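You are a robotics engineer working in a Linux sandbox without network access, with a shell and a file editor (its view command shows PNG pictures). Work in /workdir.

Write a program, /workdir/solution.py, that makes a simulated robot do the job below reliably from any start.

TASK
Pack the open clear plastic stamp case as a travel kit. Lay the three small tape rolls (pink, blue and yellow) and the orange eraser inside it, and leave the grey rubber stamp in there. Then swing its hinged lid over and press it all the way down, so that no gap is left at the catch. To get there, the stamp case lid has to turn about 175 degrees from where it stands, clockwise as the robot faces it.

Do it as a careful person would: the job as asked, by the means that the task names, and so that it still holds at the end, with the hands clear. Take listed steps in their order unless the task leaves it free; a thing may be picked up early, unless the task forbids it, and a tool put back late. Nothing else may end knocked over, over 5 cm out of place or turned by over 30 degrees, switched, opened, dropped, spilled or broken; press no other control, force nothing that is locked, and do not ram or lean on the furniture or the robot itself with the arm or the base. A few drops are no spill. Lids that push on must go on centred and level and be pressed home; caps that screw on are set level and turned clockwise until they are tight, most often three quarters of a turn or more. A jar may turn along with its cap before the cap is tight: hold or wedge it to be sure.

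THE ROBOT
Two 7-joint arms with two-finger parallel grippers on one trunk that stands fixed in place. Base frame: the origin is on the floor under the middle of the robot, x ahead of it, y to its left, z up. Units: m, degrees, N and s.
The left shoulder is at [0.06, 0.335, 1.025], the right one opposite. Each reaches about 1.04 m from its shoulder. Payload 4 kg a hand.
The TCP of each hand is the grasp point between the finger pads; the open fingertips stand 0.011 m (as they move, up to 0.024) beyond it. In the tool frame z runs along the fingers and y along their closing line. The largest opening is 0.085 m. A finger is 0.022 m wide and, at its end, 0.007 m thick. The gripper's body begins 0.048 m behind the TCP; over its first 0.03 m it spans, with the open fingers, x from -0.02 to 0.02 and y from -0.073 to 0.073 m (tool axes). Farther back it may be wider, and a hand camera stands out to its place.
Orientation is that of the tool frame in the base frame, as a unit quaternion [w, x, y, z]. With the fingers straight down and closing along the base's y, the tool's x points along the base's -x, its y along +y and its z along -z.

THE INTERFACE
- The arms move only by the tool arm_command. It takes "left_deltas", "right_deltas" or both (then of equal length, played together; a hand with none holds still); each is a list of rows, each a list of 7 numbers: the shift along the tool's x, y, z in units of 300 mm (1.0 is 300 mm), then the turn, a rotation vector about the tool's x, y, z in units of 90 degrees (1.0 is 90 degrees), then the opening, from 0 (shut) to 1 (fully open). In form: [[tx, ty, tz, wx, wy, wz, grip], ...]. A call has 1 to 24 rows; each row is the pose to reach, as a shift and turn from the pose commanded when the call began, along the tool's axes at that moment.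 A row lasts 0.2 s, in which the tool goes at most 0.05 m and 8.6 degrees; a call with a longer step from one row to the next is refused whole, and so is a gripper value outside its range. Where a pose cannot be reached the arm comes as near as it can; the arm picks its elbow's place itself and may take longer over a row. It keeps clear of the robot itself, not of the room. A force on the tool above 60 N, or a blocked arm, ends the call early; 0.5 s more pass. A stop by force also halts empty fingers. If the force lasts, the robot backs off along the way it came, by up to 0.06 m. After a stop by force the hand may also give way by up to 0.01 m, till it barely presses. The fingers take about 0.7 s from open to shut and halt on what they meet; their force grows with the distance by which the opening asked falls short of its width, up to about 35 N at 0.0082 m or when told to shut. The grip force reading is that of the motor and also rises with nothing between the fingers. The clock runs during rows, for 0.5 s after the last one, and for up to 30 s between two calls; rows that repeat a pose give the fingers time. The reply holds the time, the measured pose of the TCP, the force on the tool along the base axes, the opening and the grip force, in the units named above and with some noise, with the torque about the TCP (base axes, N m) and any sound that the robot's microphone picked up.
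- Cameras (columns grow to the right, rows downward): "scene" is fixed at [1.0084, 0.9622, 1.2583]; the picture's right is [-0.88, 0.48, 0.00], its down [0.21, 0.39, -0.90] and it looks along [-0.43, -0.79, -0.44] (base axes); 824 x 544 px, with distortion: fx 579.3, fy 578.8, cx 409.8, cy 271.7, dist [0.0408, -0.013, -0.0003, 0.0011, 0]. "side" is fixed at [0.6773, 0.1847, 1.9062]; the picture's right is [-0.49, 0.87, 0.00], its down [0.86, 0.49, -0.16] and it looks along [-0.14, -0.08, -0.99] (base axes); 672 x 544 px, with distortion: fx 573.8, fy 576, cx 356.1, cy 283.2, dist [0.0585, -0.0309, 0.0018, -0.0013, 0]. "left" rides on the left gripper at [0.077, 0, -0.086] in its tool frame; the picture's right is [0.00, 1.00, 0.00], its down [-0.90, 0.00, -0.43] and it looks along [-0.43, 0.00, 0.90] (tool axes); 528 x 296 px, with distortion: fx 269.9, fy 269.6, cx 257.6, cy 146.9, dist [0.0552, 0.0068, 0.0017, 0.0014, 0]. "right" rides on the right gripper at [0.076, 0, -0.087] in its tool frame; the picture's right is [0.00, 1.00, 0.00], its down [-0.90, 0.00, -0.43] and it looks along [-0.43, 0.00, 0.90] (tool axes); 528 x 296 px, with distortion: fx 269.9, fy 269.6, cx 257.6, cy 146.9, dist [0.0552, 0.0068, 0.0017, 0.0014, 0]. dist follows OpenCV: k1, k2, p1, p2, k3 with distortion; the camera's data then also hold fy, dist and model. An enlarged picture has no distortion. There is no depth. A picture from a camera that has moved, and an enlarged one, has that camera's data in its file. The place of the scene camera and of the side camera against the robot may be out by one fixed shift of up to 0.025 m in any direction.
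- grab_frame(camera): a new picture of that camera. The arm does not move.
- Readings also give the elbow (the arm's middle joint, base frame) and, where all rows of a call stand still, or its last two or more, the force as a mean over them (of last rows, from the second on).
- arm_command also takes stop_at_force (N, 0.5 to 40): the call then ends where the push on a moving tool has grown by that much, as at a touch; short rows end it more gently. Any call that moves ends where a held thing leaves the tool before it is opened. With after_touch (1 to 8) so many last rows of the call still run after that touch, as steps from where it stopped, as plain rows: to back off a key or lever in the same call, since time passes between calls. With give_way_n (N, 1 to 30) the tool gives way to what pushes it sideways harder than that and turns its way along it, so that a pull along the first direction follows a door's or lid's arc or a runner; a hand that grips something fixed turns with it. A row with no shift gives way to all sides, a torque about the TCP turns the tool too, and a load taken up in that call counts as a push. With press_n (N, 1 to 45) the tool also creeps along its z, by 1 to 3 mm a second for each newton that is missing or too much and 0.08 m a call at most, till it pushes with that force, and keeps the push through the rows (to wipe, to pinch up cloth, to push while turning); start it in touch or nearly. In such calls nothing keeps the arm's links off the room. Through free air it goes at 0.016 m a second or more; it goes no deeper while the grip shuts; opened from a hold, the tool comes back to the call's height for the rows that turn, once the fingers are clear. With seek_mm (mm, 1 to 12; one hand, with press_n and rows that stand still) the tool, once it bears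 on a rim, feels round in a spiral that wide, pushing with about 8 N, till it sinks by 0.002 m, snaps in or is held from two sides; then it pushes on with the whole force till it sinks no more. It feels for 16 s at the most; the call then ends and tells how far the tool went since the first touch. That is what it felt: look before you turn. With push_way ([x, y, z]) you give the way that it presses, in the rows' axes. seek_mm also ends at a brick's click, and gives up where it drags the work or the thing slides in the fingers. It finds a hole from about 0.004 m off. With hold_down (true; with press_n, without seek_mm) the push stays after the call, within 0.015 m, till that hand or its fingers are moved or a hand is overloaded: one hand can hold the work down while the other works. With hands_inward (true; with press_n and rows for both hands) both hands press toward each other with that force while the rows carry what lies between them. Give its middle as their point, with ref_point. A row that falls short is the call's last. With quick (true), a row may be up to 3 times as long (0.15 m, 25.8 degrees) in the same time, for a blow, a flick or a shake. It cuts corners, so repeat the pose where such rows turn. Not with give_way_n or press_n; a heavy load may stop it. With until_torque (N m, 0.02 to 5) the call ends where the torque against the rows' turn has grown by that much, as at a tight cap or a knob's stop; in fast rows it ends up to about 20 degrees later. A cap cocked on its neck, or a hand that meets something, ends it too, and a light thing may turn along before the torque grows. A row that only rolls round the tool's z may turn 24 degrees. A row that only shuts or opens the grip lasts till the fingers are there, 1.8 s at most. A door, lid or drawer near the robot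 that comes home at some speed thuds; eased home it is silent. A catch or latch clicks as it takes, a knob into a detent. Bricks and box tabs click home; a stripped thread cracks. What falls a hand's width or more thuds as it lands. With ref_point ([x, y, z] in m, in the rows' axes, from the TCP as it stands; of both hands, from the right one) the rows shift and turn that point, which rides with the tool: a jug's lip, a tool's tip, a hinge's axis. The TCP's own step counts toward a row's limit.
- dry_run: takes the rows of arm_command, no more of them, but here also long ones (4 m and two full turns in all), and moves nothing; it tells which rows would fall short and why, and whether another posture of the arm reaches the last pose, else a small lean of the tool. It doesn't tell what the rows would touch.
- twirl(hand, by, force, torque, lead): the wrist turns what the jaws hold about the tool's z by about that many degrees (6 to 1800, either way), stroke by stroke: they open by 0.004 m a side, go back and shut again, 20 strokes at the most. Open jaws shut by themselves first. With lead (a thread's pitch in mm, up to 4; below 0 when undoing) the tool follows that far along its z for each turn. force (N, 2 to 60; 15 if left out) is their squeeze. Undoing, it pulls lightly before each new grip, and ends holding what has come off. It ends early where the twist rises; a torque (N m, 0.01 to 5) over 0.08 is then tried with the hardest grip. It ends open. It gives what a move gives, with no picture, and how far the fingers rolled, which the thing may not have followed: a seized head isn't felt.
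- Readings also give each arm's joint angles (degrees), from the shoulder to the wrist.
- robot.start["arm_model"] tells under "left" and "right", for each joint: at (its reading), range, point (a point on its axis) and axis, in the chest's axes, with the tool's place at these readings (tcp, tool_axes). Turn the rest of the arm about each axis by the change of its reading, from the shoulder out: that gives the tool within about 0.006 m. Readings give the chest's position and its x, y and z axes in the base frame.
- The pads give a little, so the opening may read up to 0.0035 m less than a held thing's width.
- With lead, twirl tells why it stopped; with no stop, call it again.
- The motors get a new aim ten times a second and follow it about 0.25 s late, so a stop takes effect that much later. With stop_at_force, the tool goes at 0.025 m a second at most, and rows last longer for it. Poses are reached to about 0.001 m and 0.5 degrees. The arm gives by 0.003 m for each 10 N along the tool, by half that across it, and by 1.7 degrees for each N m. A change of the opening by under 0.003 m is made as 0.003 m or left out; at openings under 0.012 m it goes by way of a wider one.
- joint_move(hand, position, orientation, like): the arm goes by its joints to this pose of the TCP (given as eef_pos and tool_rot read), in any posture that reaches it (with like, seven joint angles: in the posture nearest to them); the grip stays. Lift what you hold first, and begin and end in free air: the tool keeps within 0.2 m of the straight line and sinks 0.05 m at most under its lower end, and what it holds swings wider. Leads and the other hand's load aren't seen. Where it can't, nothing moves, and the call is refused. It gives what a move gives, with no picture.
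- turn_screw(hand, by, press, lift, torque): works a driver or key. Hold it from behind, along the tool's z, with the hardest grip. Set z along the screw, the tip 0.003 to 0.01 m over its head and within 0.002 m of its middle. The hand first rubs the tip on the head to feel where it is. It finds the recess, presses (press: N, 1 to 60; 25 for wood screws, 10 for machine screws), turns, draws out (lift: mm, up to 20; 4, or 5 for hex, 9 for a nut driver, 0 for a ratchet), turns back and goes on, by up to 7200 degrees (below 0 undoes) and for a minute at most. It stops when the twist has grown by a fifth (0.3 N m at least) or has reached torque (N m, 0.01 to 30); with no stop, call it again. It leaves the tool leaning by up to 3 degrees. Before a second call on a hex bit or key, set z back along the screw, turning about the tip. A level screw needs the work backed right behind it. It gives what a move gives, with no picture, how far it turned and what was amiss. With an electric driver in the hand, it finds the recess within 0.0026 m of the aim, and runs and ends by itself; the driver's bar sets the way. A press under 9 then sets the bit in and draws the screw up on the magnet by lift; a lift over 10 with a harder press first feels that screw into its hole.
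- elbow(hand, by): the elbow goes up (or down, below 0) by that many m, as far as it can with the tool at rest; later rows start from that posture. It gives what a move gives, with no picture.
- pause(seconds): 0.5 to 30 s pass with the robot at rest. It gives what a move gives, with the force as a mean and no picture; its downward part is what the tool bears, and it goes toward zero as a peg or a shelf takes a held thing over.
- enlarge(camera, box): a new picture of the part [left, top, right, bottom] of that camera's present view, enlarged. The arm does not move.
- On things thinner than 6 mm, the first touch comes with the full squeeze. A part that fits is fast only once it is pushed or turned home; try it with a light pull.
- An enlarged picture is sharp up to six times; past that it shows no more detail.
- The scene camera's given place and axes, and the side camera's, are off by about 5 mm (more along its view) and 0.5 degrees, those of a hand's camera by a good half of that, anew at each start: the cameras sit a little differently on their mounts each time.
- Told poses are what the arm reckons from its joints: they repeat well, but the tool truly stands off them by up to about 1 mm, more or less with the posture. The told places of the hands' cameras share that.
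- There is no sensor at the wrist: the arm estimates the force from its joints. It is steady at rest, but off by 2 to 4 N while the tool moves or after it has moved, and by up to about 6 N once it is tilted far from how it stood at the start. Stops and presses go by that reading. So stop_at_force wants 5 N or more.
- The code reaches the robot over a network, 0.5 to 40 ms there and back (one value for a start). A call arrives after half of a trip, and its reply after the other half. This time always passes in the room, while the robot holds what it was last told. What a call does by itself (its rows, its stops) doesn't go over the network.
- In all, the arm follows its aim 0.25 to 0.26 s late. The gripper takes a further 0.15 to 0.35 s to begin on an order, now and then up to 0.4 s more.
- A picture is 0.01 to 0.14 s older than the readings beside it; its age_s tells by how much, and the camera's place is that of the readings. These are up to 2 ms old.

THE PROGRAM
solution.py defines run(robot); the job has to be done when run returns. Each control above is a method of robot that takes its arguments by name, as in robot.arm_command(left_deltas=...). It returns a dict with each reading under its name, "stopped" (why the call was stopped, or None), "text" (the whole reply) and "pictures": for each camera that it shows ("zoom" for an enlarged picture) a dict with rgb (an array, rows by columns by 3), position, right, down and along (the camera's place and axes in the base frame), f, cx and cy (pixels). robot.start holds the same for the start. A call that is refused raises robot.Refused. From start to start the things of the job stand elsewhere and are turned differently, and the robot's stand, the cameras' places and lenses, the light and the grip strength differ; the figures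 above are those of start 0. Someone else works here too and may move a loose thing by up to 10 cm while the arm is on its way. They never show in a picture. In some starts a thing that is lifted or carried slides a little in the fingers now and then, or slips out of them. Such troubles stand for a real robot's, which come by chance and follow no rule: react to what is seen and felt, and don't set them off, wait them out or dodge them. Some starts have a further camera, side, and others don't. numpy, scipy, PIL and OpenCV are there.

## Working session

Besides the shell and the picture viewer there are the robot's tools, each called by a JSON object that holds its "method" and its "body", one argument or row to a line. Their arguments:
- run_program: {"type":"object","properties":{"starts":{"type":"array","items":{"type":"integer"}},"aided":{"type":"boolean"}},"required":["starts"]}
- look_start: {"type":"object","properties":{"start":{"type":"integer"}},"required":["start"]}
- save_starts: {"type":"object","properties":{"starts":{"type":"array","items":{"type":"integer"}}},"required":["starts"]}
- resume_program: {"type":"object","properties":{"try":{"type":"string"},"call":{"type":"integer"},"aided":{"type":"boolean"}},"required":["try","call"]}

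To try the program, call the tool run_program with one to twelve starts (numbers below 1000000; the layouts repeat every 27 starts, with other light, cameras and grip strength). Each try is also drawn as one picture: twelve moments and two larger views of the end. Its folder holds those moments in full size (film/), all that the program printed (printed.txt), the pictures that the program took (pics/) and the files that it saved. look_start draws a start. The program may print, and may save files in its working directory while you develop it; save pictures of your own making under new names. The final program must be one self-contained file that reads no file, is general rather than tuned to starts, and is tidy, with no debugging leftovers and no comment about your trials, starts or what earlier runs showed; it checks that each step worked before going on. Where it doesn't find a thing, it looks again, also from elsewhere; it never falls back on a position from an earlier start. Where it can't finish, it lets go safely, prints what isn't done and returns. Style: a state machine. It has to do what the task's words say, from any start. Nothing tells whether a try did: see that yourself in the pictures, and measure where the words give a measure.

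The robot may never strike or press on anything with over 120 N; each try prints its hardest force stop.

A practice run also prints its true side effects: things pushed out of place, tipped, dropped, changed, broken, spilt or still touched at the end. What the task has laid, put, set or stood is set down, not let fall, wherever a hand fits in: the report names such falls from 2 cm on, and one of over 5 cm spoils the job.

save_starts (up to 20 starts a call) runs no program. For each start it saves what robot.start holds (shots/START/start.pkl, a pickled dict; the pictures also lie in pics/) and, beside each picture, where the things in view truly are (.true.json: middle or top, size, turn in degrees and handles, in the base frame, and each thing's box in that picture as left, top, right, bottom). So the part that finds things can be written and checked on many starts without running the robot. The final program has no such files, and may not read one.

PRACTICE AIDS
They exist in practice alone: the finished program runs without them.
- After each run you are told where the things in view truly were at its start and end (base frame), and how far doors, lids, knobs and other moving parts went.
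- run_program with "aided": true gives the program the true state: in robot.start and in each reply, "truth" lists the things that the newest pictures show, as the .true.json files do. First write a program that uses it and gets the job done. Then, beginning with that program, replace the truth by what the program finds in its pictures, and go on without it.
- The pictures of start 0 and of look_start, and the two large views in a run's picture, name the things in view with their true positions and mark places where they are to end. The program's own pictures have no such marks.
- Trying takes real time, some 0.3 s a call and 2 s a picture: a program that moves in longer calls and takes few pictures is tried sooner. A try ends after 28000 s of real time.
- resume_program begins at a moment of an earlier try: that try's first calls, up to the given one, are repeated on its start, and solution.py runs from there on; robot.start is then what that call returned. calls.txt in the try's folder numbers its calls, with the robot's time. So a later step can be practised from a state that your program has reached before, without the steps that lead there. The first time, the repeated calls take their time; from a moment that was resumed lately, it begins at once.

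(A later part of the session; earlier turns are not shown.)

```bash
cd /workdir && cat src/10_geometry.py src/20_arm.py
```

```text
"""Pack three tape rolls and an eraser into a clear stamp case, then shut and latch its lid."""
from collections import Counter
from dataclasses import dataclass, replace
from enum import Enum, auto
from itertools import product

import cv2
import numpy as np
from scipy import ndimage, optimize
from scipy.spatial.transform import Rotation

# Lengths are in metres and angles in radians; joint angles are in degrees, as the robot tells them.
deg = np.radians
UP = np.array([0.0, 0.0, 1.0])

# The things of the job. The case's axes: u from hinge to catch, v along the hinge, z up from its foot.
CASE_U, CASE_V = 0.0925, 0.100            # half sizes
CASE_RIM, CASE_FLOOR, CASE_WALL = 0.020, 0.004, 0.003
LID_HINGE, LID_TOP, LID_LENGTH, LID_OPEN = 0.021, 0.022, 0.185, deg(175)
ROLL_RADIUS, ROLL_BORE, ROLL_HEIGHT = 0.022, 0.0135, 0.015
ERASER_LENGTH, ERASER_WIDTH, ERASER_HEIGHT = 0.062, 0.022, 0.012
STAMP_LENGTH, STAMP_WIDTH, STAMP_HEIGHT = 0.072, 0.041, 0.003
OVERLAP = 0.004                           # things that touch may seem to overlap by this much

# The robot.
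FULL_GAP = 0.085
PAD_HALF_WIDTH, PAD_THICKNESS = 0.011, 0.008
CAMERA_IN_TOOL = np.array([0.077, 0.0, -0.086])
CAMERA_PITCH = deg(25.5)                  # tilted by this much, a tool's camera looks straight down


# ---------------------------------------------------------------- geometry

def heading(angle):
    return np.array([np.cos(angle), np.sin(angle), 0.0])


def bearing(vector):
    return float(np.arctan2(vector[1], vector[0]))


def wrap(angle, period=2 * np.pi):
    return (angle + period / 2) % period - period / 2


def turn_matrix(vector):
    return cv2.Rodrigues(np.asarray(vector, float))[0]


def turn_vector(matrix):
    return Rotation.from_matrix(matrix).as_rotvec()


def tool_axes(azimuth, tilt):
    """Fingers leaning by tilt from straight down toward azimuth, closing line level, camera on top."""
    ahead = heading(azimuth)
    z = np.sin(tilt) * ahead - np.cos(tilt) * UP
    x = np.cos(tilt) * ahead + np.sin(tilt) * UP
    return np.column_stack([x, np.cross(z, x), z])


def box_distance(points, low, high):
    """Signed distance from points to an axis-aligned box."""
    out = np.maximum(np.asarray(low) - points, points - np.asarray(high))
    return np.linalg.norm(np.maximum(out, 0), axis=-1) + np.minimum(out.max(axis=-1), 0)


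@dataclass
class Pose:
    """A pose of the TCP; gap is the opening to ask for there, or None to keep it."""
    at: np.ndarray
    axes: np.ndarray
    gap: float = None

    def shifted(self, by):
        return Pose(self.at + by, self.axes, self.gap)

    def to_base(self, points):
        return self.at + points @ self.axes.T


def between(start, end, step, turn):
    """Poses after start up to end, at most step and turn apart."""
    spin = turn_vector(start.axes.T @ end.axes)
    count = int(np.ceil(max(np.linalg.norm(end.at - start.at) / step, np.linalg.norm(spin) / turn, 1e-6)))
    return [Pose(start.at + (end.at - start.at) * t, start.axes @ turn_matrix(spin * t), end.gap)
            for t in np.arange(1, count + 1) / count]


def way_back(path, pose):
    """The path from its pose nearest to the given one back to its start."""
    return path[int(np.argmin([np.linalg.norm(other.at - pose.at) for other in path]))::-1]


def tip_length(gap):
    """How far the fingertips stand beyond the TCP; they swing forward on their links as they close."""
    link = 0.0572
    return 0.011 + link * (np.sqrt(1 - (gap / (2 * link) - 0.103) ** 2) - 0.768)


def hand_points(gap):
    """Points on the skin of fingers, links, palm and camera, in the tool frame."""
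    tip, half = tip_length(gap), gap / 2
    finger = []
    for back in np.arange(0, 0.052, 0.004):
        thick = np.interp(back, [0, 0.015, 0.03, 0.05], [PAD_THICKNESS, 0.010, 0.019, 0.031])
        wide = PAD_HALF_WIDTH if back < 0.036 else 0.0195
        finger += [(x, half + y, tip - back) for x in (-wide, 0, wide) for y in (0, thick)]
    finger += [(x, y, -0.075) for x in (-0.02, 0.02) for y in (0.02, 0.045, 0.07)]
    finger = np.array(finger)
    ring = np.arange(0, 2 * np.pi, np.pi / 6)
    body = [(radius * np.cos(a), radius * np.sin(a), z) for a in ring
            for radius, z in ((0.02, -0.05), (0.04, -0.085), (0.043, -0.13), (0.048, -0.17))]
    camera = CAMERA_IN_TOOL + np.array(list(product((-0.025, 0.025), repeat=3)))
    return np.vstack([finger, finger * [1, -1, 1], body, camera])


@dataclass
class Case:
    """The case: middle of its foot, bearing from hinge to catch, and its lid's angle from shut."""
    at: np.ndarray
    yaw: float
    lid: float = LID_OPEN

    @property
    def axes(self):
        return turn_matrix(UP * self.yaw)

    def to_base(self, points):
        return self.at + np.asarray(points) @ self.axes.T

    def to_own(self, points):
        return (np.asarray(points) - self.at) @ self.axes

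    def lid_frame(self, angle=None):
        """The lid as a pose: x from the hinge to the free edge, y along the hinge, z out of its outer face."""
        angle = self.lid if angle is None else angle
        return Pose(self.to_base([-CASE_U, 0, LID_HINGE]), self.axes @ turn_matrix([0, -angle, 0]))

    def wall_distance(self, points):
        own = self.to_own(points)
        ring = np.abs(box_distance(own[..., :2], [-CASE_U, -CASE_V], [CASE_U, CASE_V]) + CASE_WALL / 2)
        return box_distance(np.stack([ring, own[..., 2]], -1), [-1, -1], [CASE_WALL / 2, CASE_RIM])

    def lid_distance(self, points):
        frame = self.lid_frame()
        own = (points - frame.at) @ frame.axes
        plate = box_distance(own, [0, -CASE_V, -0.001], [LID_LENGTH, CASE_V, 0.002])
        catch = box_distance(own, [LID_LENGTH - 0.002, -0.018, -0.008], [LID_LENGTH + 0.004, 0.018, 0.002])
        return np.minimum(plate, catch)

    def lid_height(self, points):
        """Height of the open lid's plate over or under the points."""
        beyond_hinge = np.clip(-CASE_U - self.to_own(points)[..., 0], 0, LID_LENGTH)
        return self.at[2] + LID_HINGE - beyond_hinge * np.tan(LID_OPEN)

    def bears(self, thing):
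        """Whether a thing lies up on the open lid, on the rim or on another thing."""
        return thing.at[2] > self.at[2] + LID_HINGE / 2

    def depth_under_lid(self, points):
        """How far inside the open lid's outline the points lie, seen from above."""
        return -box_distance(self.to_own(points)[..., :2], [-CASE_U - LID_LENGTH, -CASE_V], [-CASE_U, CASE_V])

    def depth_in_tray(self, points):
        """How far inside the walls the points lie, seen from above."""
        return -box_distance(self.to_own(points)[..., :2], [-CASE_U, -CASE_V], [CASE_U, CASE_V]) - CASE_WALL

    def room_beside(self, points):
        """How far the nearest of the points lies outside both tray and open lid, seen from above."""
        return box_distance(self.to_own(points)[..., :2], [-CASE_U - LID_LENGTH, -CASE_V], [CASE_U, CASE_V]).min()


@dataclass
class Thing:
    """A roll, the eraser or the stamp: middle of its foot, bearing of its long side, and how well it was seen."""
    name: str
    at: np.ndarray
    yaw: float = 0.0
    match: float = 0.0

    @property
    def round(self):
        return self.name.endswith("roll")

    @property
    def size(self):
        if self.round:
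            return np.array([2 * ROLL_RADIUS, 2 * ROLL_RADIUS, ROLL_HEIGHT])
        if self.name == "eraser":
            return np.array([ERASER_LENGTH, ERASER_WIDTH, ERASER_HEIGHT])
        return np.array([STAMP_LENGTH, STAMP_WIDTH, STAMP_HEIGHT])

    def to_base(self, points):
        return self.at + np.asarray(points) @ turn_matrix(UP * self.yaw).T

    def skin(self):
        """Points round its lower and upper edge."""
        length, width, height = self.size
        if self.round:
            rim = [ROLL_RADIUS * heading(a)[:2] for a in np.arange(0, 2 * np.pi, np.pi / 12)]
        else:
            rim = list(product(np.linspace(-length / 2, length / 2, 7), (-width / 2, 0, width / 2)))
        return self.to_base([(x, y, z) for x, y in rim for z in (0, height)])

    def distance(self, points):
        own = (points - self.at) @ turn_matrix(UP * self.yaw)
        length, width, height = self.size
        if self.round:
            own = np.stack([np.linalg.norm(own[..., :2], axis=-1), own[..., 2]], -1)
            return box_distance(own, [-1, -1], [ROLL_RADIUS, height])
        return box_distance(own, [-length / 2, -width / 2, -1], [length / 2, width / 2, height])

    def overlaps(self, other):
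        """Whether the two cover each other in part, seen from above."""
        return other.distance(np.vstack([self.skin(), self.at]) - UP / 2).min() < -OVERLAP


def carried_along(thing, before, after):
    """A thing in the tray after the case has gone from one place to another."""
    return replace(thing, at=after.to_base(before.to_own(thing.at)), yaw=thing.yaw + after.yaw - before.yaw)


# ---------------------------------------------------------------- one arm

class Setback(Exception):
    """A step did not work out; the job goes on from a fresh look."""


class Arm:
    """Kinematics and motion of one arm, in the base frame."""
    EASY = np.array([0.0, 30, 0, 80, 0, 50, 0])
    CENTRING = np.array([0.2, 0.2, 1.0, 0, 0.5, 0, 0.5])

    def __init__(self, robot, hand):
        self.robot, self.hand = robot, hand
        model = robot.start["arm_model"][hand]
        chest, chest_axes = np.array(robot.start["chest position"]), np.array(robot.start["chest axes"])
        self.model_joints, self.limits = np.array(model["at"]), np.array(model["range"])
        self.pivots = chest + np.array(model["point"]) @ chest_axes
        self.spindles = np.array(model["axis"]) @ chest_axes
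        self.model_tool = Pose(chest + np.array(model["tcp"]) @ chest_axes,
                               (np.array(model["tool_axes"]) @ chest_axes).T)
        self.shoulder = self.pivots[1]
        self.hand_length = np.linalg.norm(self.model_tool.at - self.pivots[5])
        self.outward = np.sign(self.shoulder[1])
        self.read(robot.start)
        self.aim = replace(self.pose, gap=min(self.gap, FULL_GAP))

    def read(self, reply):
        w, x, y, z = reply[self.hand + "_tool_rot"]
        self.pose = Pose(np.array(reply[self.hand + "_eef_pos"]), Rotation.from_quat([x, y, z, w]).as_matrix())
        self.gap = reply[self.hand + "_finger_gap"]
        self.force = np.array(reply[self.hand + "_force"])
        self.joints = np.array(reply[self.hand + "_joint angles"])
        self.text = reply["text"]

    def stretch(self, at, fingers):
        """Distance from shoulder to wrist for a TCP place and finger direction."""
        return np.linalg.norm(at - self.hand_length * fingers - self.shoulder, axis=-1)

    def azimuth(self, point):
        return bearing(point - self.shoulder)

    def forward(self, joints):
        """Tool pose, Jacobian and joint places at these joint angles."""
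        axes, shift, pivots, spindles = np.eye(3), np.zeros(3), [], []
        for pivot, spindle, change in zip(self.pivots, self.spindles, deg(joints - self.model_joints)):
            pivots.append(axes @ pivot + shift)
            spindles.append(axes @ spindle)
            turn = turn_matrix(spindle * change)
            shift, axes = shift + axes @ (pivot - turn @ pivot), axes @ turn
        tool = Pose(axes @ self.model_tool.at + shift, axes @ self.model_tool.axes)
        pivots, spindles = np.array(pivots), np.array(spindles)
        return tool, np.vstack([np.cross(spindles, tool.at - pivots).T, spindles.T]), pivots

    def solve(self, pose, joints, rounds):
        """Joint angles near the given ones that reach the pose, or None."""
        for left in range(rounds + 6, 0, -1):
            tool, jacobian, _ = self.forward(joints)
            miss = np.concatenate([pose.at - tool.at, turn_vector(pose.axes @ tool.axes.T)])
            inverse = jacobian.T @ np.linalg.inv(jacobian @ jacobian.T + 2e-4 * np.eye(6))
            change = inverse @ miss
            if left > 6:
                change += (np.eye(7) - inverse @ jacobian) @ (0.2 * self.CENTRING * deg(self.EASY - joints))
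            change *= min(1, 0.4 / (np.abs(change).max() + 1e-9))
            joints = np.clip(joints + np.degrees(change), *self.limits.T)
        return joints if np.linalg.norm(miss[:3]) < 0.002 and np.linalg.norm(miss[3:]) < 0.01 else None

    def postures(self, poses):
        """Elbow-up postures at the first pose from which the arm can follow the others, the easiest first."""
        path = [pose for start, end in zip(poses, poses[1:]) for pose in between(start, end, 0.08, deg(20))]
        swing = np.degrees(self.azimuth(poses[0].at)) * np.sign(self.spindles[0][2])
        found = []
        for roll, bend in ((0, 50), (0, -40), (80, 50), (-80, 50)):
            first = self.solve(poses[0], np.array([swing, 30, 0, 80, roll, bend, 0.0]), 30)
            if first is None or self.forward(first)[2][3, 2] < self.shoulder[2]:
                continue
            if any(np.abs(first - other).max() < 25 for _, other in found):
                continue
            track = [first]
            while len(track) <= len(path) and (joints := self.solve(path[len(track) - 1], track[-1], 1)) is not None:
                track.append(joints)
            track = np.array(track)
            room = np.minimum(track - self.limits[:, 0], self.limits[:, 1] - track).min()
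            if len(track) > len(path):
                found.append((np.abs(track[:, [2, 4, 6]]).mean() - 2 * min(room, 25), first))
        return [joints for _, joints in sorted(found, key=lambda entry: entry[0])]

    def rows(self, poses):
        rows, gap = [], self.aim.gap
        for pose in poses:
            gap = gap if pose.gap is None else pose.gap
            shift = self.aim.axes.T @ (pose.at - self.aim.at) / 0.3
            turn = turn_vector(self.aim.axes.T @ pose.axes) / (np.pi / 2)
            rows.append([*map(float, shift), *map(float, turn), float(np.clip(gap / FULL_GAP, 0, 1))])
        return {self.hand + "_deltas": rows}

    def can_follow(self, poses):
        picks = np.unique(np.linspace(0, len(poses) - 1, 24).round().astype(int))
        return "fall short" not in self.robot.dry_run(**self.rows([poses[i] for i in picks]))["text"]

    def move(self, *poses, step=0.04, turn=deg(7), **options):
        """Go through the poses in straight lines; tell why the move was stopped, or None."""
        path = []
        for pose in poses:
            path += between(path[-1] if path else self.aim, pose, step, turn)
        for first in range(0, len(path), 24):
            part = path[first:first + 24]
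            rows = self.rows(part)
            reply = self.robot.arm_command(**rows, **options)
            self.read(reply)
            gap = rows[self.hand + "_deltas"][-1][6] * FULL_GAP
            astray = reply["stopped"] or np.linalg.norm(self.pose.at - part[-1].at) > 0.004
            self.aim = replace(self.pose if astray else part[-1], gap=gap)
            if reply["stopped"]:
                return reply["stopped"]
            if np.linalg.norm(self.pose.at - part[-1].at) > 0.015 and "press_n" not in options:
                return "the pose was not reached"
        return None

    def set_gap(self, gap):
        return self.move(replace(self.aim, gap=gap))

    def rest(self, seconds=0.5):
        self.read(self.robot.pause(seconds=seconds))

    def swing_to(self, pose, posture):
        """Go by the joints through free air; tell whether the robot took the move."""
        x, y, z, w = map(float, Rotation.from_matrix(pose.axes).as_quat())
        try:
            reply = self.robot.joint_move(hand=self.hand, position=[float(c) for c in pose.at],
                                          orientation=[w, x, y, z], like=[float(q) for q in posture])
        except self.robot.Refused:
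            return False
        self.read(reply)
        arrived = not reply["stopped"] and np.linalg.norm(self.pose.at - pose.at) < 0.004
        self.aim = replace(pose if arrived else self.pose, gap=self.aim.gap)
        return arrived
```

```bash
cd /workdir && cat src/30_vision.py
```

```text
# ---------------------------------------------------------------- pictures

class View:
    """One picture with its camera model. Colours are logarithms, so that light and colour cast drop out."""

    def __init__(self, picture, hands=()):
        self.origin = np.array(picture["position"], float)
        self.axes = np.array([picture[name] for name in ("right", "down", "along")], float)
        self.focal = np.array([picture["f"], picture.get("fy", picture["f"])], float)
        self.centre = np.array([picture["cx"], picture["cy"]], float)
        self.lens = np.array(picture.get("dist", np.zeros(5)), float)
        self.log = np.log(cv2.GaussianBlur(np.asarray(picture["rgb"], np.float32), (0, 0), 0.7) + 4)
        self.size = np.array(self.log.shape[1::-1])
        self.free = np.ones(self.log.shape[:2], np.float32)
        for pose, gap in hands:
            self.hide_hand(pose, gap)
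        red, green, blue = np.moveaxis(self.log, -1, 0)
        tints = np.stack([red - green, green - blue, green])
        warm = (np.abs(tints[0] - 0.33) < 0.22) & (np.abs(tints[1] - 0.42) < 0.28) & (self.free > 0)
        wood = np.median(tints[:, warm], axis=1) if warm.mean() > 0.03 else np.array([0.33, 0.38, np.median(green)])
        self.redder, self.yellower, self.lighter = tints - wood[:, None, None].astype(np.float32)
        self.haze = blue - 0.6 * red      # the plastic's edges are bluer than wood and lighter than dark things
        self.blurred = {}

    def hide_hand(self, pose, gap):
        points = hand_points(gap)
        fingers = points[:, 2] > -0.08
        for part in (fingers & (points[:, 1] > 0), fingers & (points[:, 1] < 0), points[:, 2] < -0.045):
            corners = pose.to_base(points[part & (points[:, 0] < 0.05)])
            depth = (corners - self.origin) @ self.axes[2]
            pixels = self.project(corners[depth > 0.03])
            if len(pixels) > 2:
                hull = cv2.convexHull(np.clip(pixels, -3000, 3000).astype(np.int32))
                cv2.fillConvexPoly(self.free, hull, 0)
                cv2.polylines(self.free, [hull], True, 0, 9)

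    def project(self, points):
        own = (points - self.origin) @ self.axes.T
        flat = own[..., :2] / np.maximum(own[..., 2:], 1e-3)
        x, y = np.clip(flat[..., 0], -1.5, 1.5), np.clip(flat[..., 1], -1.5, 1.5)
        k1, k2, p1, p2, k3 = self.lens
        r2 = x * x + y * y
        radial = r2 * (k1 + r2 * (k2 + r2 * k3))
        bend = np.stack([x * radial + 2 * p1 * x * y + p2 * (r2 + 2 * x * x),
                         y * radial + p1 * (r2 + 2 * y * y) + 2 * p2 * x * y], -1)
        return (flat + bend) * self.focal + self.centre

    def onto_level(self, pixel, height):
        """Where the ray through a pixel meets that height, or None."""
        matrix = np.array([[self.focal[0], 0, self.centre[0]], [0, self.focal[1], self.centre[1]], [0, 0, 1]])
        ray = np.append(cv2.undistortPoints(np.array([[pixel]], float), matrix, self.lens)[0, 0], 1) @ self.axes
        return self.origin + ray * (height - self.origin[2]) / ray[2] if ray[2] < -0.05 else None

    @staticmethod
    def sample(image, pixels, outside=0.0):
        return ndimage.map_coordinates(image, [pixels[..., 1], pixels[..., 0]], order=1, cval=outside)

    def shows(self, points):
        return self.sample(self.free, self.project(points)) > 0.99

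    def cluttered(self, points):
        """The share of these places on the desk that look like neither wood nor a dark mat."""
        pixels = self.project(points)
        odd = (np.hypot(self.redder, self.yellower) > 0.2) & (self.lighter > -0.1)
        return float(self.sample(odd * self.free, pixels).mean())

    def hazy(self, blur):
        if blur not in self.blurred:
            self.blurred[blur] = cv2.GaussianBlur(self.haze, (0, 0), blur)
        return self.blurred[blur]

    def colour(self, name):
        """How far each pixel stands out from the desk's wood toward that thing's colour."""
        red, yellow = self.redder, self.yellower
        bounds = {"pink roll": (0.7 * red - 0.42 * yellow, -yellow, 1.5 * red + 0.1),
                  "blue roll": (0.6 * yellow - red, -red),
                  "yellow roll": (yellow - 1.7 * red, yellow),
                  "eraser": (1.3 * red - 0.25 * yellow, yellow + 0.3)}[name]
        strength = np.minimum.reduce([*bounds, self.lighter + 1.5])
        return cv2.GaussianBlur(strength, (0, 0), 0.8) * self.free


# ---------------------------------------------------------------- finding rolls and eraser

SLEEVE = (-0.0295, 0.008)                 # the orange sleeve along the eraser, whose white end lies toward +x
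SURE_MATCH = 0.8                          # overlap of blob and model from which a thing counts as seen


def coloured_part(view, thing):
    if thing.round:
        return thing.skin()
    sides = (-ERASER_WIDTH / 2, ERASER_WIDTH / 2)
    facing = np.clip((view.origin - thing.at) @ heading(thing.yaw + np.pi / 2), *sides)
    flank = list(product(SLEEVE, [facing], [0])) if facing in sides else []
    return thing.to_base(list(product(SLEEVE, sides, [ERASER_HEIGHT])) + flank)


def centroid(outline):
    moments = cv2.moments(outline)
    return np.array([moments["m10"], moments["m01"]]) / max(moments["m00"], 1e-6)


def lay_over(view, thing, outline):
    """Shift the thing on its level till its coloured part lies over the outline, and rate the overlap."""
    level = thing.at[2] + thing.size[2] / 2
    goal = view.onto_level(centroid(outline), level)
    for _ in range(3):
        own = cv2.convexHull(view.project(coloured_part(view, thing)).astype(np.float32))
        thing = replace(thing, at=thing.at + goal - view.onto_level(centroid(own), level))
    area, own_area = cv2.contourArea(outline), cv2.contourArea(own)
    scale = np.sqrt(area / own_area)
    stretch = np.clip(scale, 0.93, 1.1)
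    own = (centroid(outline) + (own - centroid(own)) * stretch).astype(np.float32)
    shared = cv2.intersectConvexConvex(own, outline)[0]
    return replace(thing, match=shared / (area + own_area * stretch ** 2 - shared))


def match_blob(view, name, outline, height, colour):
    """The roll or eraser that explains a blob best."""
    thing = Thing(name, view.onto_level(centroid(outline), height))
    if thing.round:
        thing = lay_over(view, thing, outline)
        top = [0.5 * (ROLL_RADIUS + ROLL_BORE) * heading(a) + UP * ROLL_HEIGHT for a in np.arange(0, 6.2, 0.3)]
        filled = view.sample(colour, view.project(thing.to_base(top))).mean()
        return replace(thing, match=thing.match * min(1.0, filled + 0.15))
    for turns in (np.arange(0, 180, 15), np.arange(-10, 11, 2)):
        thing = max((lay_over(view, replace(thing, yaw=thing.yaw + deg(turn)), outline) for turn in turns),
                    key=lambda guess: guess.match)
    ends = [thing, lay_over(view, replace(thing, yaw=thing.yaw + np.pi), outline)]
    tip = [(x, y, ERASER_HEIGHT) for x in (SLEEVE[1] + 0.006, SLEEVE[1] + 0.012) for y in (-0.004, 0.004)]
    white = [view.sample(view.lighter - view.yellower, view.project(end.to_base(tip))).mean() for end in ends]
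    thing = ends[int(np.argmax(white))]
    return replace(thing, match=thing.match * np.interp(max(white), [0.05, 0.3], [0.6, 1.0]))


def find_thing(view, name, height, near=None, within=1.3):
    """All places in the view where that thing may stand on this height, the likeliest first."""
    near = np.zeros(3) if near is None else near
    strength, found = view.colour(name), []
    for level in (0.11, 0.18, 0.28, 0.42):
        colour = cv2.morphologyEx((strength > level).astype(np.uint8), cv2.MORPH_OPEN, np.ones((2, 2)))
        colour = np.where(cv2.dilate(colour, np.ones((3, 3))) & (strength > level), 1, 0).astype(np.uint8)
        for contour in cv2.findContours(colour, cv2.RETR_EXTERNAL, cv2.CHAIN_APPROX_SIMPLE)[0]:
            if len(contour) < 4 or cv2.contourArea(contour) < 12:
                continue
            corners = contour + np.array([[-0.35, -0.35], [0.35, -0.35], [0.35, 0.35], [-0.35, 0.35]])
            outline = cv2.convexHull(corners.reshape(-1, 2).astype(np.float32))
            place = view.onto_level(centroid(outline), height)
            if place is None or np.linalg.norm((place - near)[:2]) > within:
                continue
            sight = place - view.origin
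            width = np.sqrt(cv2.contourArea(outline)) * (sight @ view.axes[2]) / view.focal[0]
            if 0.016 < width < 0.06 and sight[2] < -0.15 * np.linalg.norm(sight):
                found.append(match_blob(view, name, outline, height, colour.astype(np.float32)))
    distinct = []
    for thing in sorted(found, key=lambda guess: -guess.match):
        if all(np.linalg.norm(thing.at - other.at) > 0.03 for other in distinct):
            distinct.append(thing)
    return distinct


def raised(view, thing, height):
    """The thing moved along its line of sight till its foot is at that height."""
    sight = view.origin - thing.at - UP * thing.size[2] / 2
    return replace(thing, at=thing.at + sight * (height - thing.at[2]) / sight[2])


# ---------------------------------------------------------------- finding the case

WALLS_SEEN, LID_SEEN = 0.5, 0.15          # scores from which walls and lid edges count as seen


def edge_sections(ends, across, up, count):
    """Cross-sections (four corners each) along a straight bar, and the bar's direction at each."""
    start, end = np.array(ends, float)
    middles = start + np.linspace(0.06, 0.94, count)[:, None] * (end - start)
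    corners = np.array([a * np.array(across) + b * np.array(up) for a in (-1, 1) for b in (-1, 1)])
    return middles[:, None] + corners, np.tile((end - start) / np.linalg.norm(end - start), (count, 1))


def bars(*edges):
    return [np.concatenate(part) for part in zip(*(edge_sections(*edge, 24) for edge in edges))]


_U, _V, _Z, _T = CASE_U - CASE_WALL / 2, CASE_V - CASE_WALL / 2, CASE_RIM / 2, CASE_WALL / 2
WALL_BARS = bars(*[(((s * _U, -_V, _Z), (s * _U, _V, _Z)), (_T, 0, 0), (0, 0, _Z)) for s in (-1, 1)],
                 *[(((-_U, s * _V, _Z), (_U, s * _V, _Z)), (0, _T, 0), (0, 0, _Z)) for s in (-1, 1)])
LID_BARS = bars(*[(((0.02, s * 0.099, 0), (LID_LENGTH, s * 0.099, 0)), (0, 0.001, 0), (0, 0, 0.001)) for s in (-1, 1)],
                (((LID_LENGTH - 0.001, -_V, 0), (LID_LENGTH - 0.001, _V, 0)), (0.001, 0, 0), (0, 0, 0.001)))


def bar_response(view, frame, model, blur):
    """For each cross-section: how much it stands out on both of its sides (-1 to 1), and whether it is in view."""
    corners, directions = frame.to_base(model[0]), model[1] @ frame.axes.T
    pixels = view.project(corners)
    along = view.project(corners[:, 0] + 0.002 * directions) - pixels[:, 0]
    normal = along[:, ::-1] * [1, -1] / (np.linalg.norm(along, axis=1, keepdims=True) + 1e-9)
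    middle = pixels.mean(axis=1)
    half = np.abs(np.einsum("ncd,nd->nc", pixels - middle[:, None], normal)).max(axis=1)
    reach = 0.8 + 1.2 * blur
    inside, outside = np.maximum(half - reach, 0), np.maximum(half, 0.6 * reach) + reach
    probes = middle[:, None] + np.stack([-outside, -inside, inside, outside], 1)[..., None] * normal[:, None]
    haze = view.sample(view.hazy(blur), probes)
    seen = view.sample(view.free, probes).min(axis=1) > 0.99
    steps = np.tanh((haze[:, 1:3] - haze[:, [0, 3]]) * (5 + 3 * blur))
    return seen * (0.5 * steps.mean(axis=1) + 0.5 * steps.min(axis=1)), seen


def wall_response(view, case, blur=0.7):
    return bar_response(view, Pose(case.at, case.axes), WALL_BARS, blur)


def mean_response(response, seen, least):
    return response.sum() / max(seen.sum(), least)


def wall_score(view, case, blur=0.7):
    return mean_response(*wall_response(view, case, blur), 64)


def lid_score(view, case):
    """How well the edges of the open lid show; a case that sits a little askew tips them up or down."""
    frames = [replace(case, yaw=case.yaw + deg(turn)).lid_frame(LID_OPEN + deg(tip))
              for tip in (-3, -1.5, 0, 1.5, 3) for turn in (-0.5, 0, 0.5)]
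    responses, seen = zip(*(bar_response(view, frame, LID_BARS, 0.7) for frame in frames))
    edges = np.reshape(responses, (len(frames), 3, -1)).sum(axis=2).max(axis=0)
    return mean_response(edges, seen[len(frames) // 2], 24)


def refine_case(view, case, blurs=(3.0, 1.5, 0.7)):
    """Shift and turn the case till its walls lie on those in the view; its height takes up errors of scale."""
    for blur in blurs:
        def moved(change):
            sight = view.origin - case.at
            return replace(case, at=case.at + change[:3] * [1, 1, 0] + change[2] * sight / sight[2],
                           yaw=case.yaw + change[3] / 0.1)
        seen = wall_response(view, case, blur)[1].sum() + 1

        def misfit(change):
            return -wall_response(view, moved(change), blur)[0].sum() / seen
        simplex = np.vstack([np.zeros(4), np.diag([1, 1, 3, 1]) * 0.0015 * blur])
        case = moved(optimize.minimize(misfit, simplex[0], method="Nelder-Mead", options=dict(
            initial_simplex=simplex, xatol=2e-4 * blur, fatol=1e-3, maxfev=200)).x)
    return case


def walls_missing(view, case):
    """Whether walls that should show in a close view are not to be seen within a centimetre of their place."""
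    steps = np.arange(-3, 4) * 0.003
    nearby = (replace(case, at=case.at + shift) for shift in product(steps, steps, steps[1::2]))
    return (wall_response(view, case, 2.0)[1].sum() >= 12
            and all(mean_response(*wall_response(view, guess, 2.0), 12) < WALLS_SEEN for guess in nearby))


def tray_peaks(view, around, span):
    """Places and turns at which a top-down map of the view holds a frame of the tray's size."""
    cell = 0.004
    steps = np.arange(-span, span, cell)
    grid = np.stack(np.broadcast_arrays(around[0] + steps, around[1] + steps[:, None], around[2] + CASE_RIM / 2), -1)
    pixels = view.project(grid)
    haze = view.sample(view.hazy(1.0), pixels, float(np.median(view.haze)))
    ridges = np.clip(cv2.morphologyEx(haze, cv2.MORPH_TOPHAT, np.ones((9, 9))), 0, 0.2)
    seen = view.sample(view.free, pixels) > 0.99
    ridges = np.where(seen, ridges, np.median(ridges[seen]) if seen.any() else 0).astype(np.float32)
    offsets = np.arange(-42, 43) * cell
    patch = np.stack(np.broadcast_arrays(offsets, offsets[:, None]), -1)
    yaws, scores = deg(np.arange(0, 180, 4)), []
    for yaw in yaws:
        off_wall = box_distance(patch @ turn_matrix(UP * yaw)[:2, :2], [-_U, -_V], [_U, _V])
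        narrow, wide = (np.exp(-0.5 * (off_wall / width) ** 2) for width in (0.005, 0.016))
        scores.append(cv2.filter2D(ridges, -1, (narrow / narrow.sum() - wide / wide.sum()).astype(np.float32)))
    scores = np.array(scores)
    best = scores.max(axis=0)
    rows, columns = np.nonzero(best == ndimage.maximum_filter(best, 9))
    order = np.argsort(-best[rows, columns])[:3]
    return [Case(grid[r, c] - UP * CASE_RIM / 2, yaws[scores[:, r, c].argmax()])
            for r, c in zip(rows[order], columns[order])]


def find_tray(view, around, span):
    """The tray that fits the view best, or None. Which of its ends has the hinge is left open."""
    shifts = np.array([(0, 0, 0), (1, 1, 0), (1, -1, 0), (-1, 1, 0), (-1, -1, 0)]) * 0.006
    guesses = [Case(peak.to_base(shift), peak.yaw + turn)
               for peak in tray_peaks(view, around, span) for shift in shifts for turn in (0, np.pi / 2)]
    for blurs, kept in (((3.0,), 8), ((1.5, 0.7), 1)):
        guesses = [refine_case(view, guess, blurs) for guess in guesses]
        guesses = sorted(guesses, key=lambda guess: -wall_score(view, guess, blurs[-1]))[:kept]
    tray = guesses[0]
    return tray if wall_score(view, tray) > WALLS_SEEN and abs(tray.at[2] - around[2]) < 0.06 else None


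def with_hinge(view, tray):
    """The tray turned so that its open lid lies on edges in the view, or None if no lid shows."""
    ends = [tray, replace(tray, yaw=tray.yaw + np.pi)]
    scores = [lid_score(view, end) for end in ends]
    return ends[int(np.argmax(scores))] if max(scores) - max(min(scores), 0) > LID_SEEN else None


def find_stamp(view, case):
    """The grey stamp on the tray's floor, or None."""
    cell = 0.003
    u, v = np.arange(-_U, _U, cell), np.arange(-_V, _V, cell)
    floor = case.to_base(np.stack(np.broadcast_arrays(u, v[:, None], CASE_FLOOR + STAMP_HEIGHT), -1))
    off_grey = ((view.redder + 0.17) / 0.12) ** 2 + ((view.yellower + 0.3) / 0.15) ** 2 + ((view.lighter + 0.1) / 0.3) ** 2
    grey = view.sample(np.exp(-off_grey) * view.free, view.project(floor))
    offsets = np.arange(-15, 16) * cell
    patch = np.stack(np.broadcast_arrays(offsets, offsets[:, None]), -1)
    best = None
    for yaw in deg(np.arange(0, 180, 10)):
        spread = np.linalg.norm(patch @ turn_matrix(UP * yaw)[:2, :2] / [STAMP_LENGTH / 2, STAMP_WIDTH / 2], axis=-1)
        body, fringe = spread < 0.95, (spread > 1.05) & (spread < 1.3)
        score = cv2.filter2D(grey, -1, body / body.sum() - 0.6 * fringe / fringe.sum(), borderType=cv2.BORDER_CONSTANT)
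        peak = np.unravel_index(score.argmax(), score.shape)
        if score[peak] > (best.match if best else 0.35):
            best = Thing("stamp", floor[peak] - UP * STAMP_HEIGHT, case.yaw + yaw, float(score[peak]))
    return best
```

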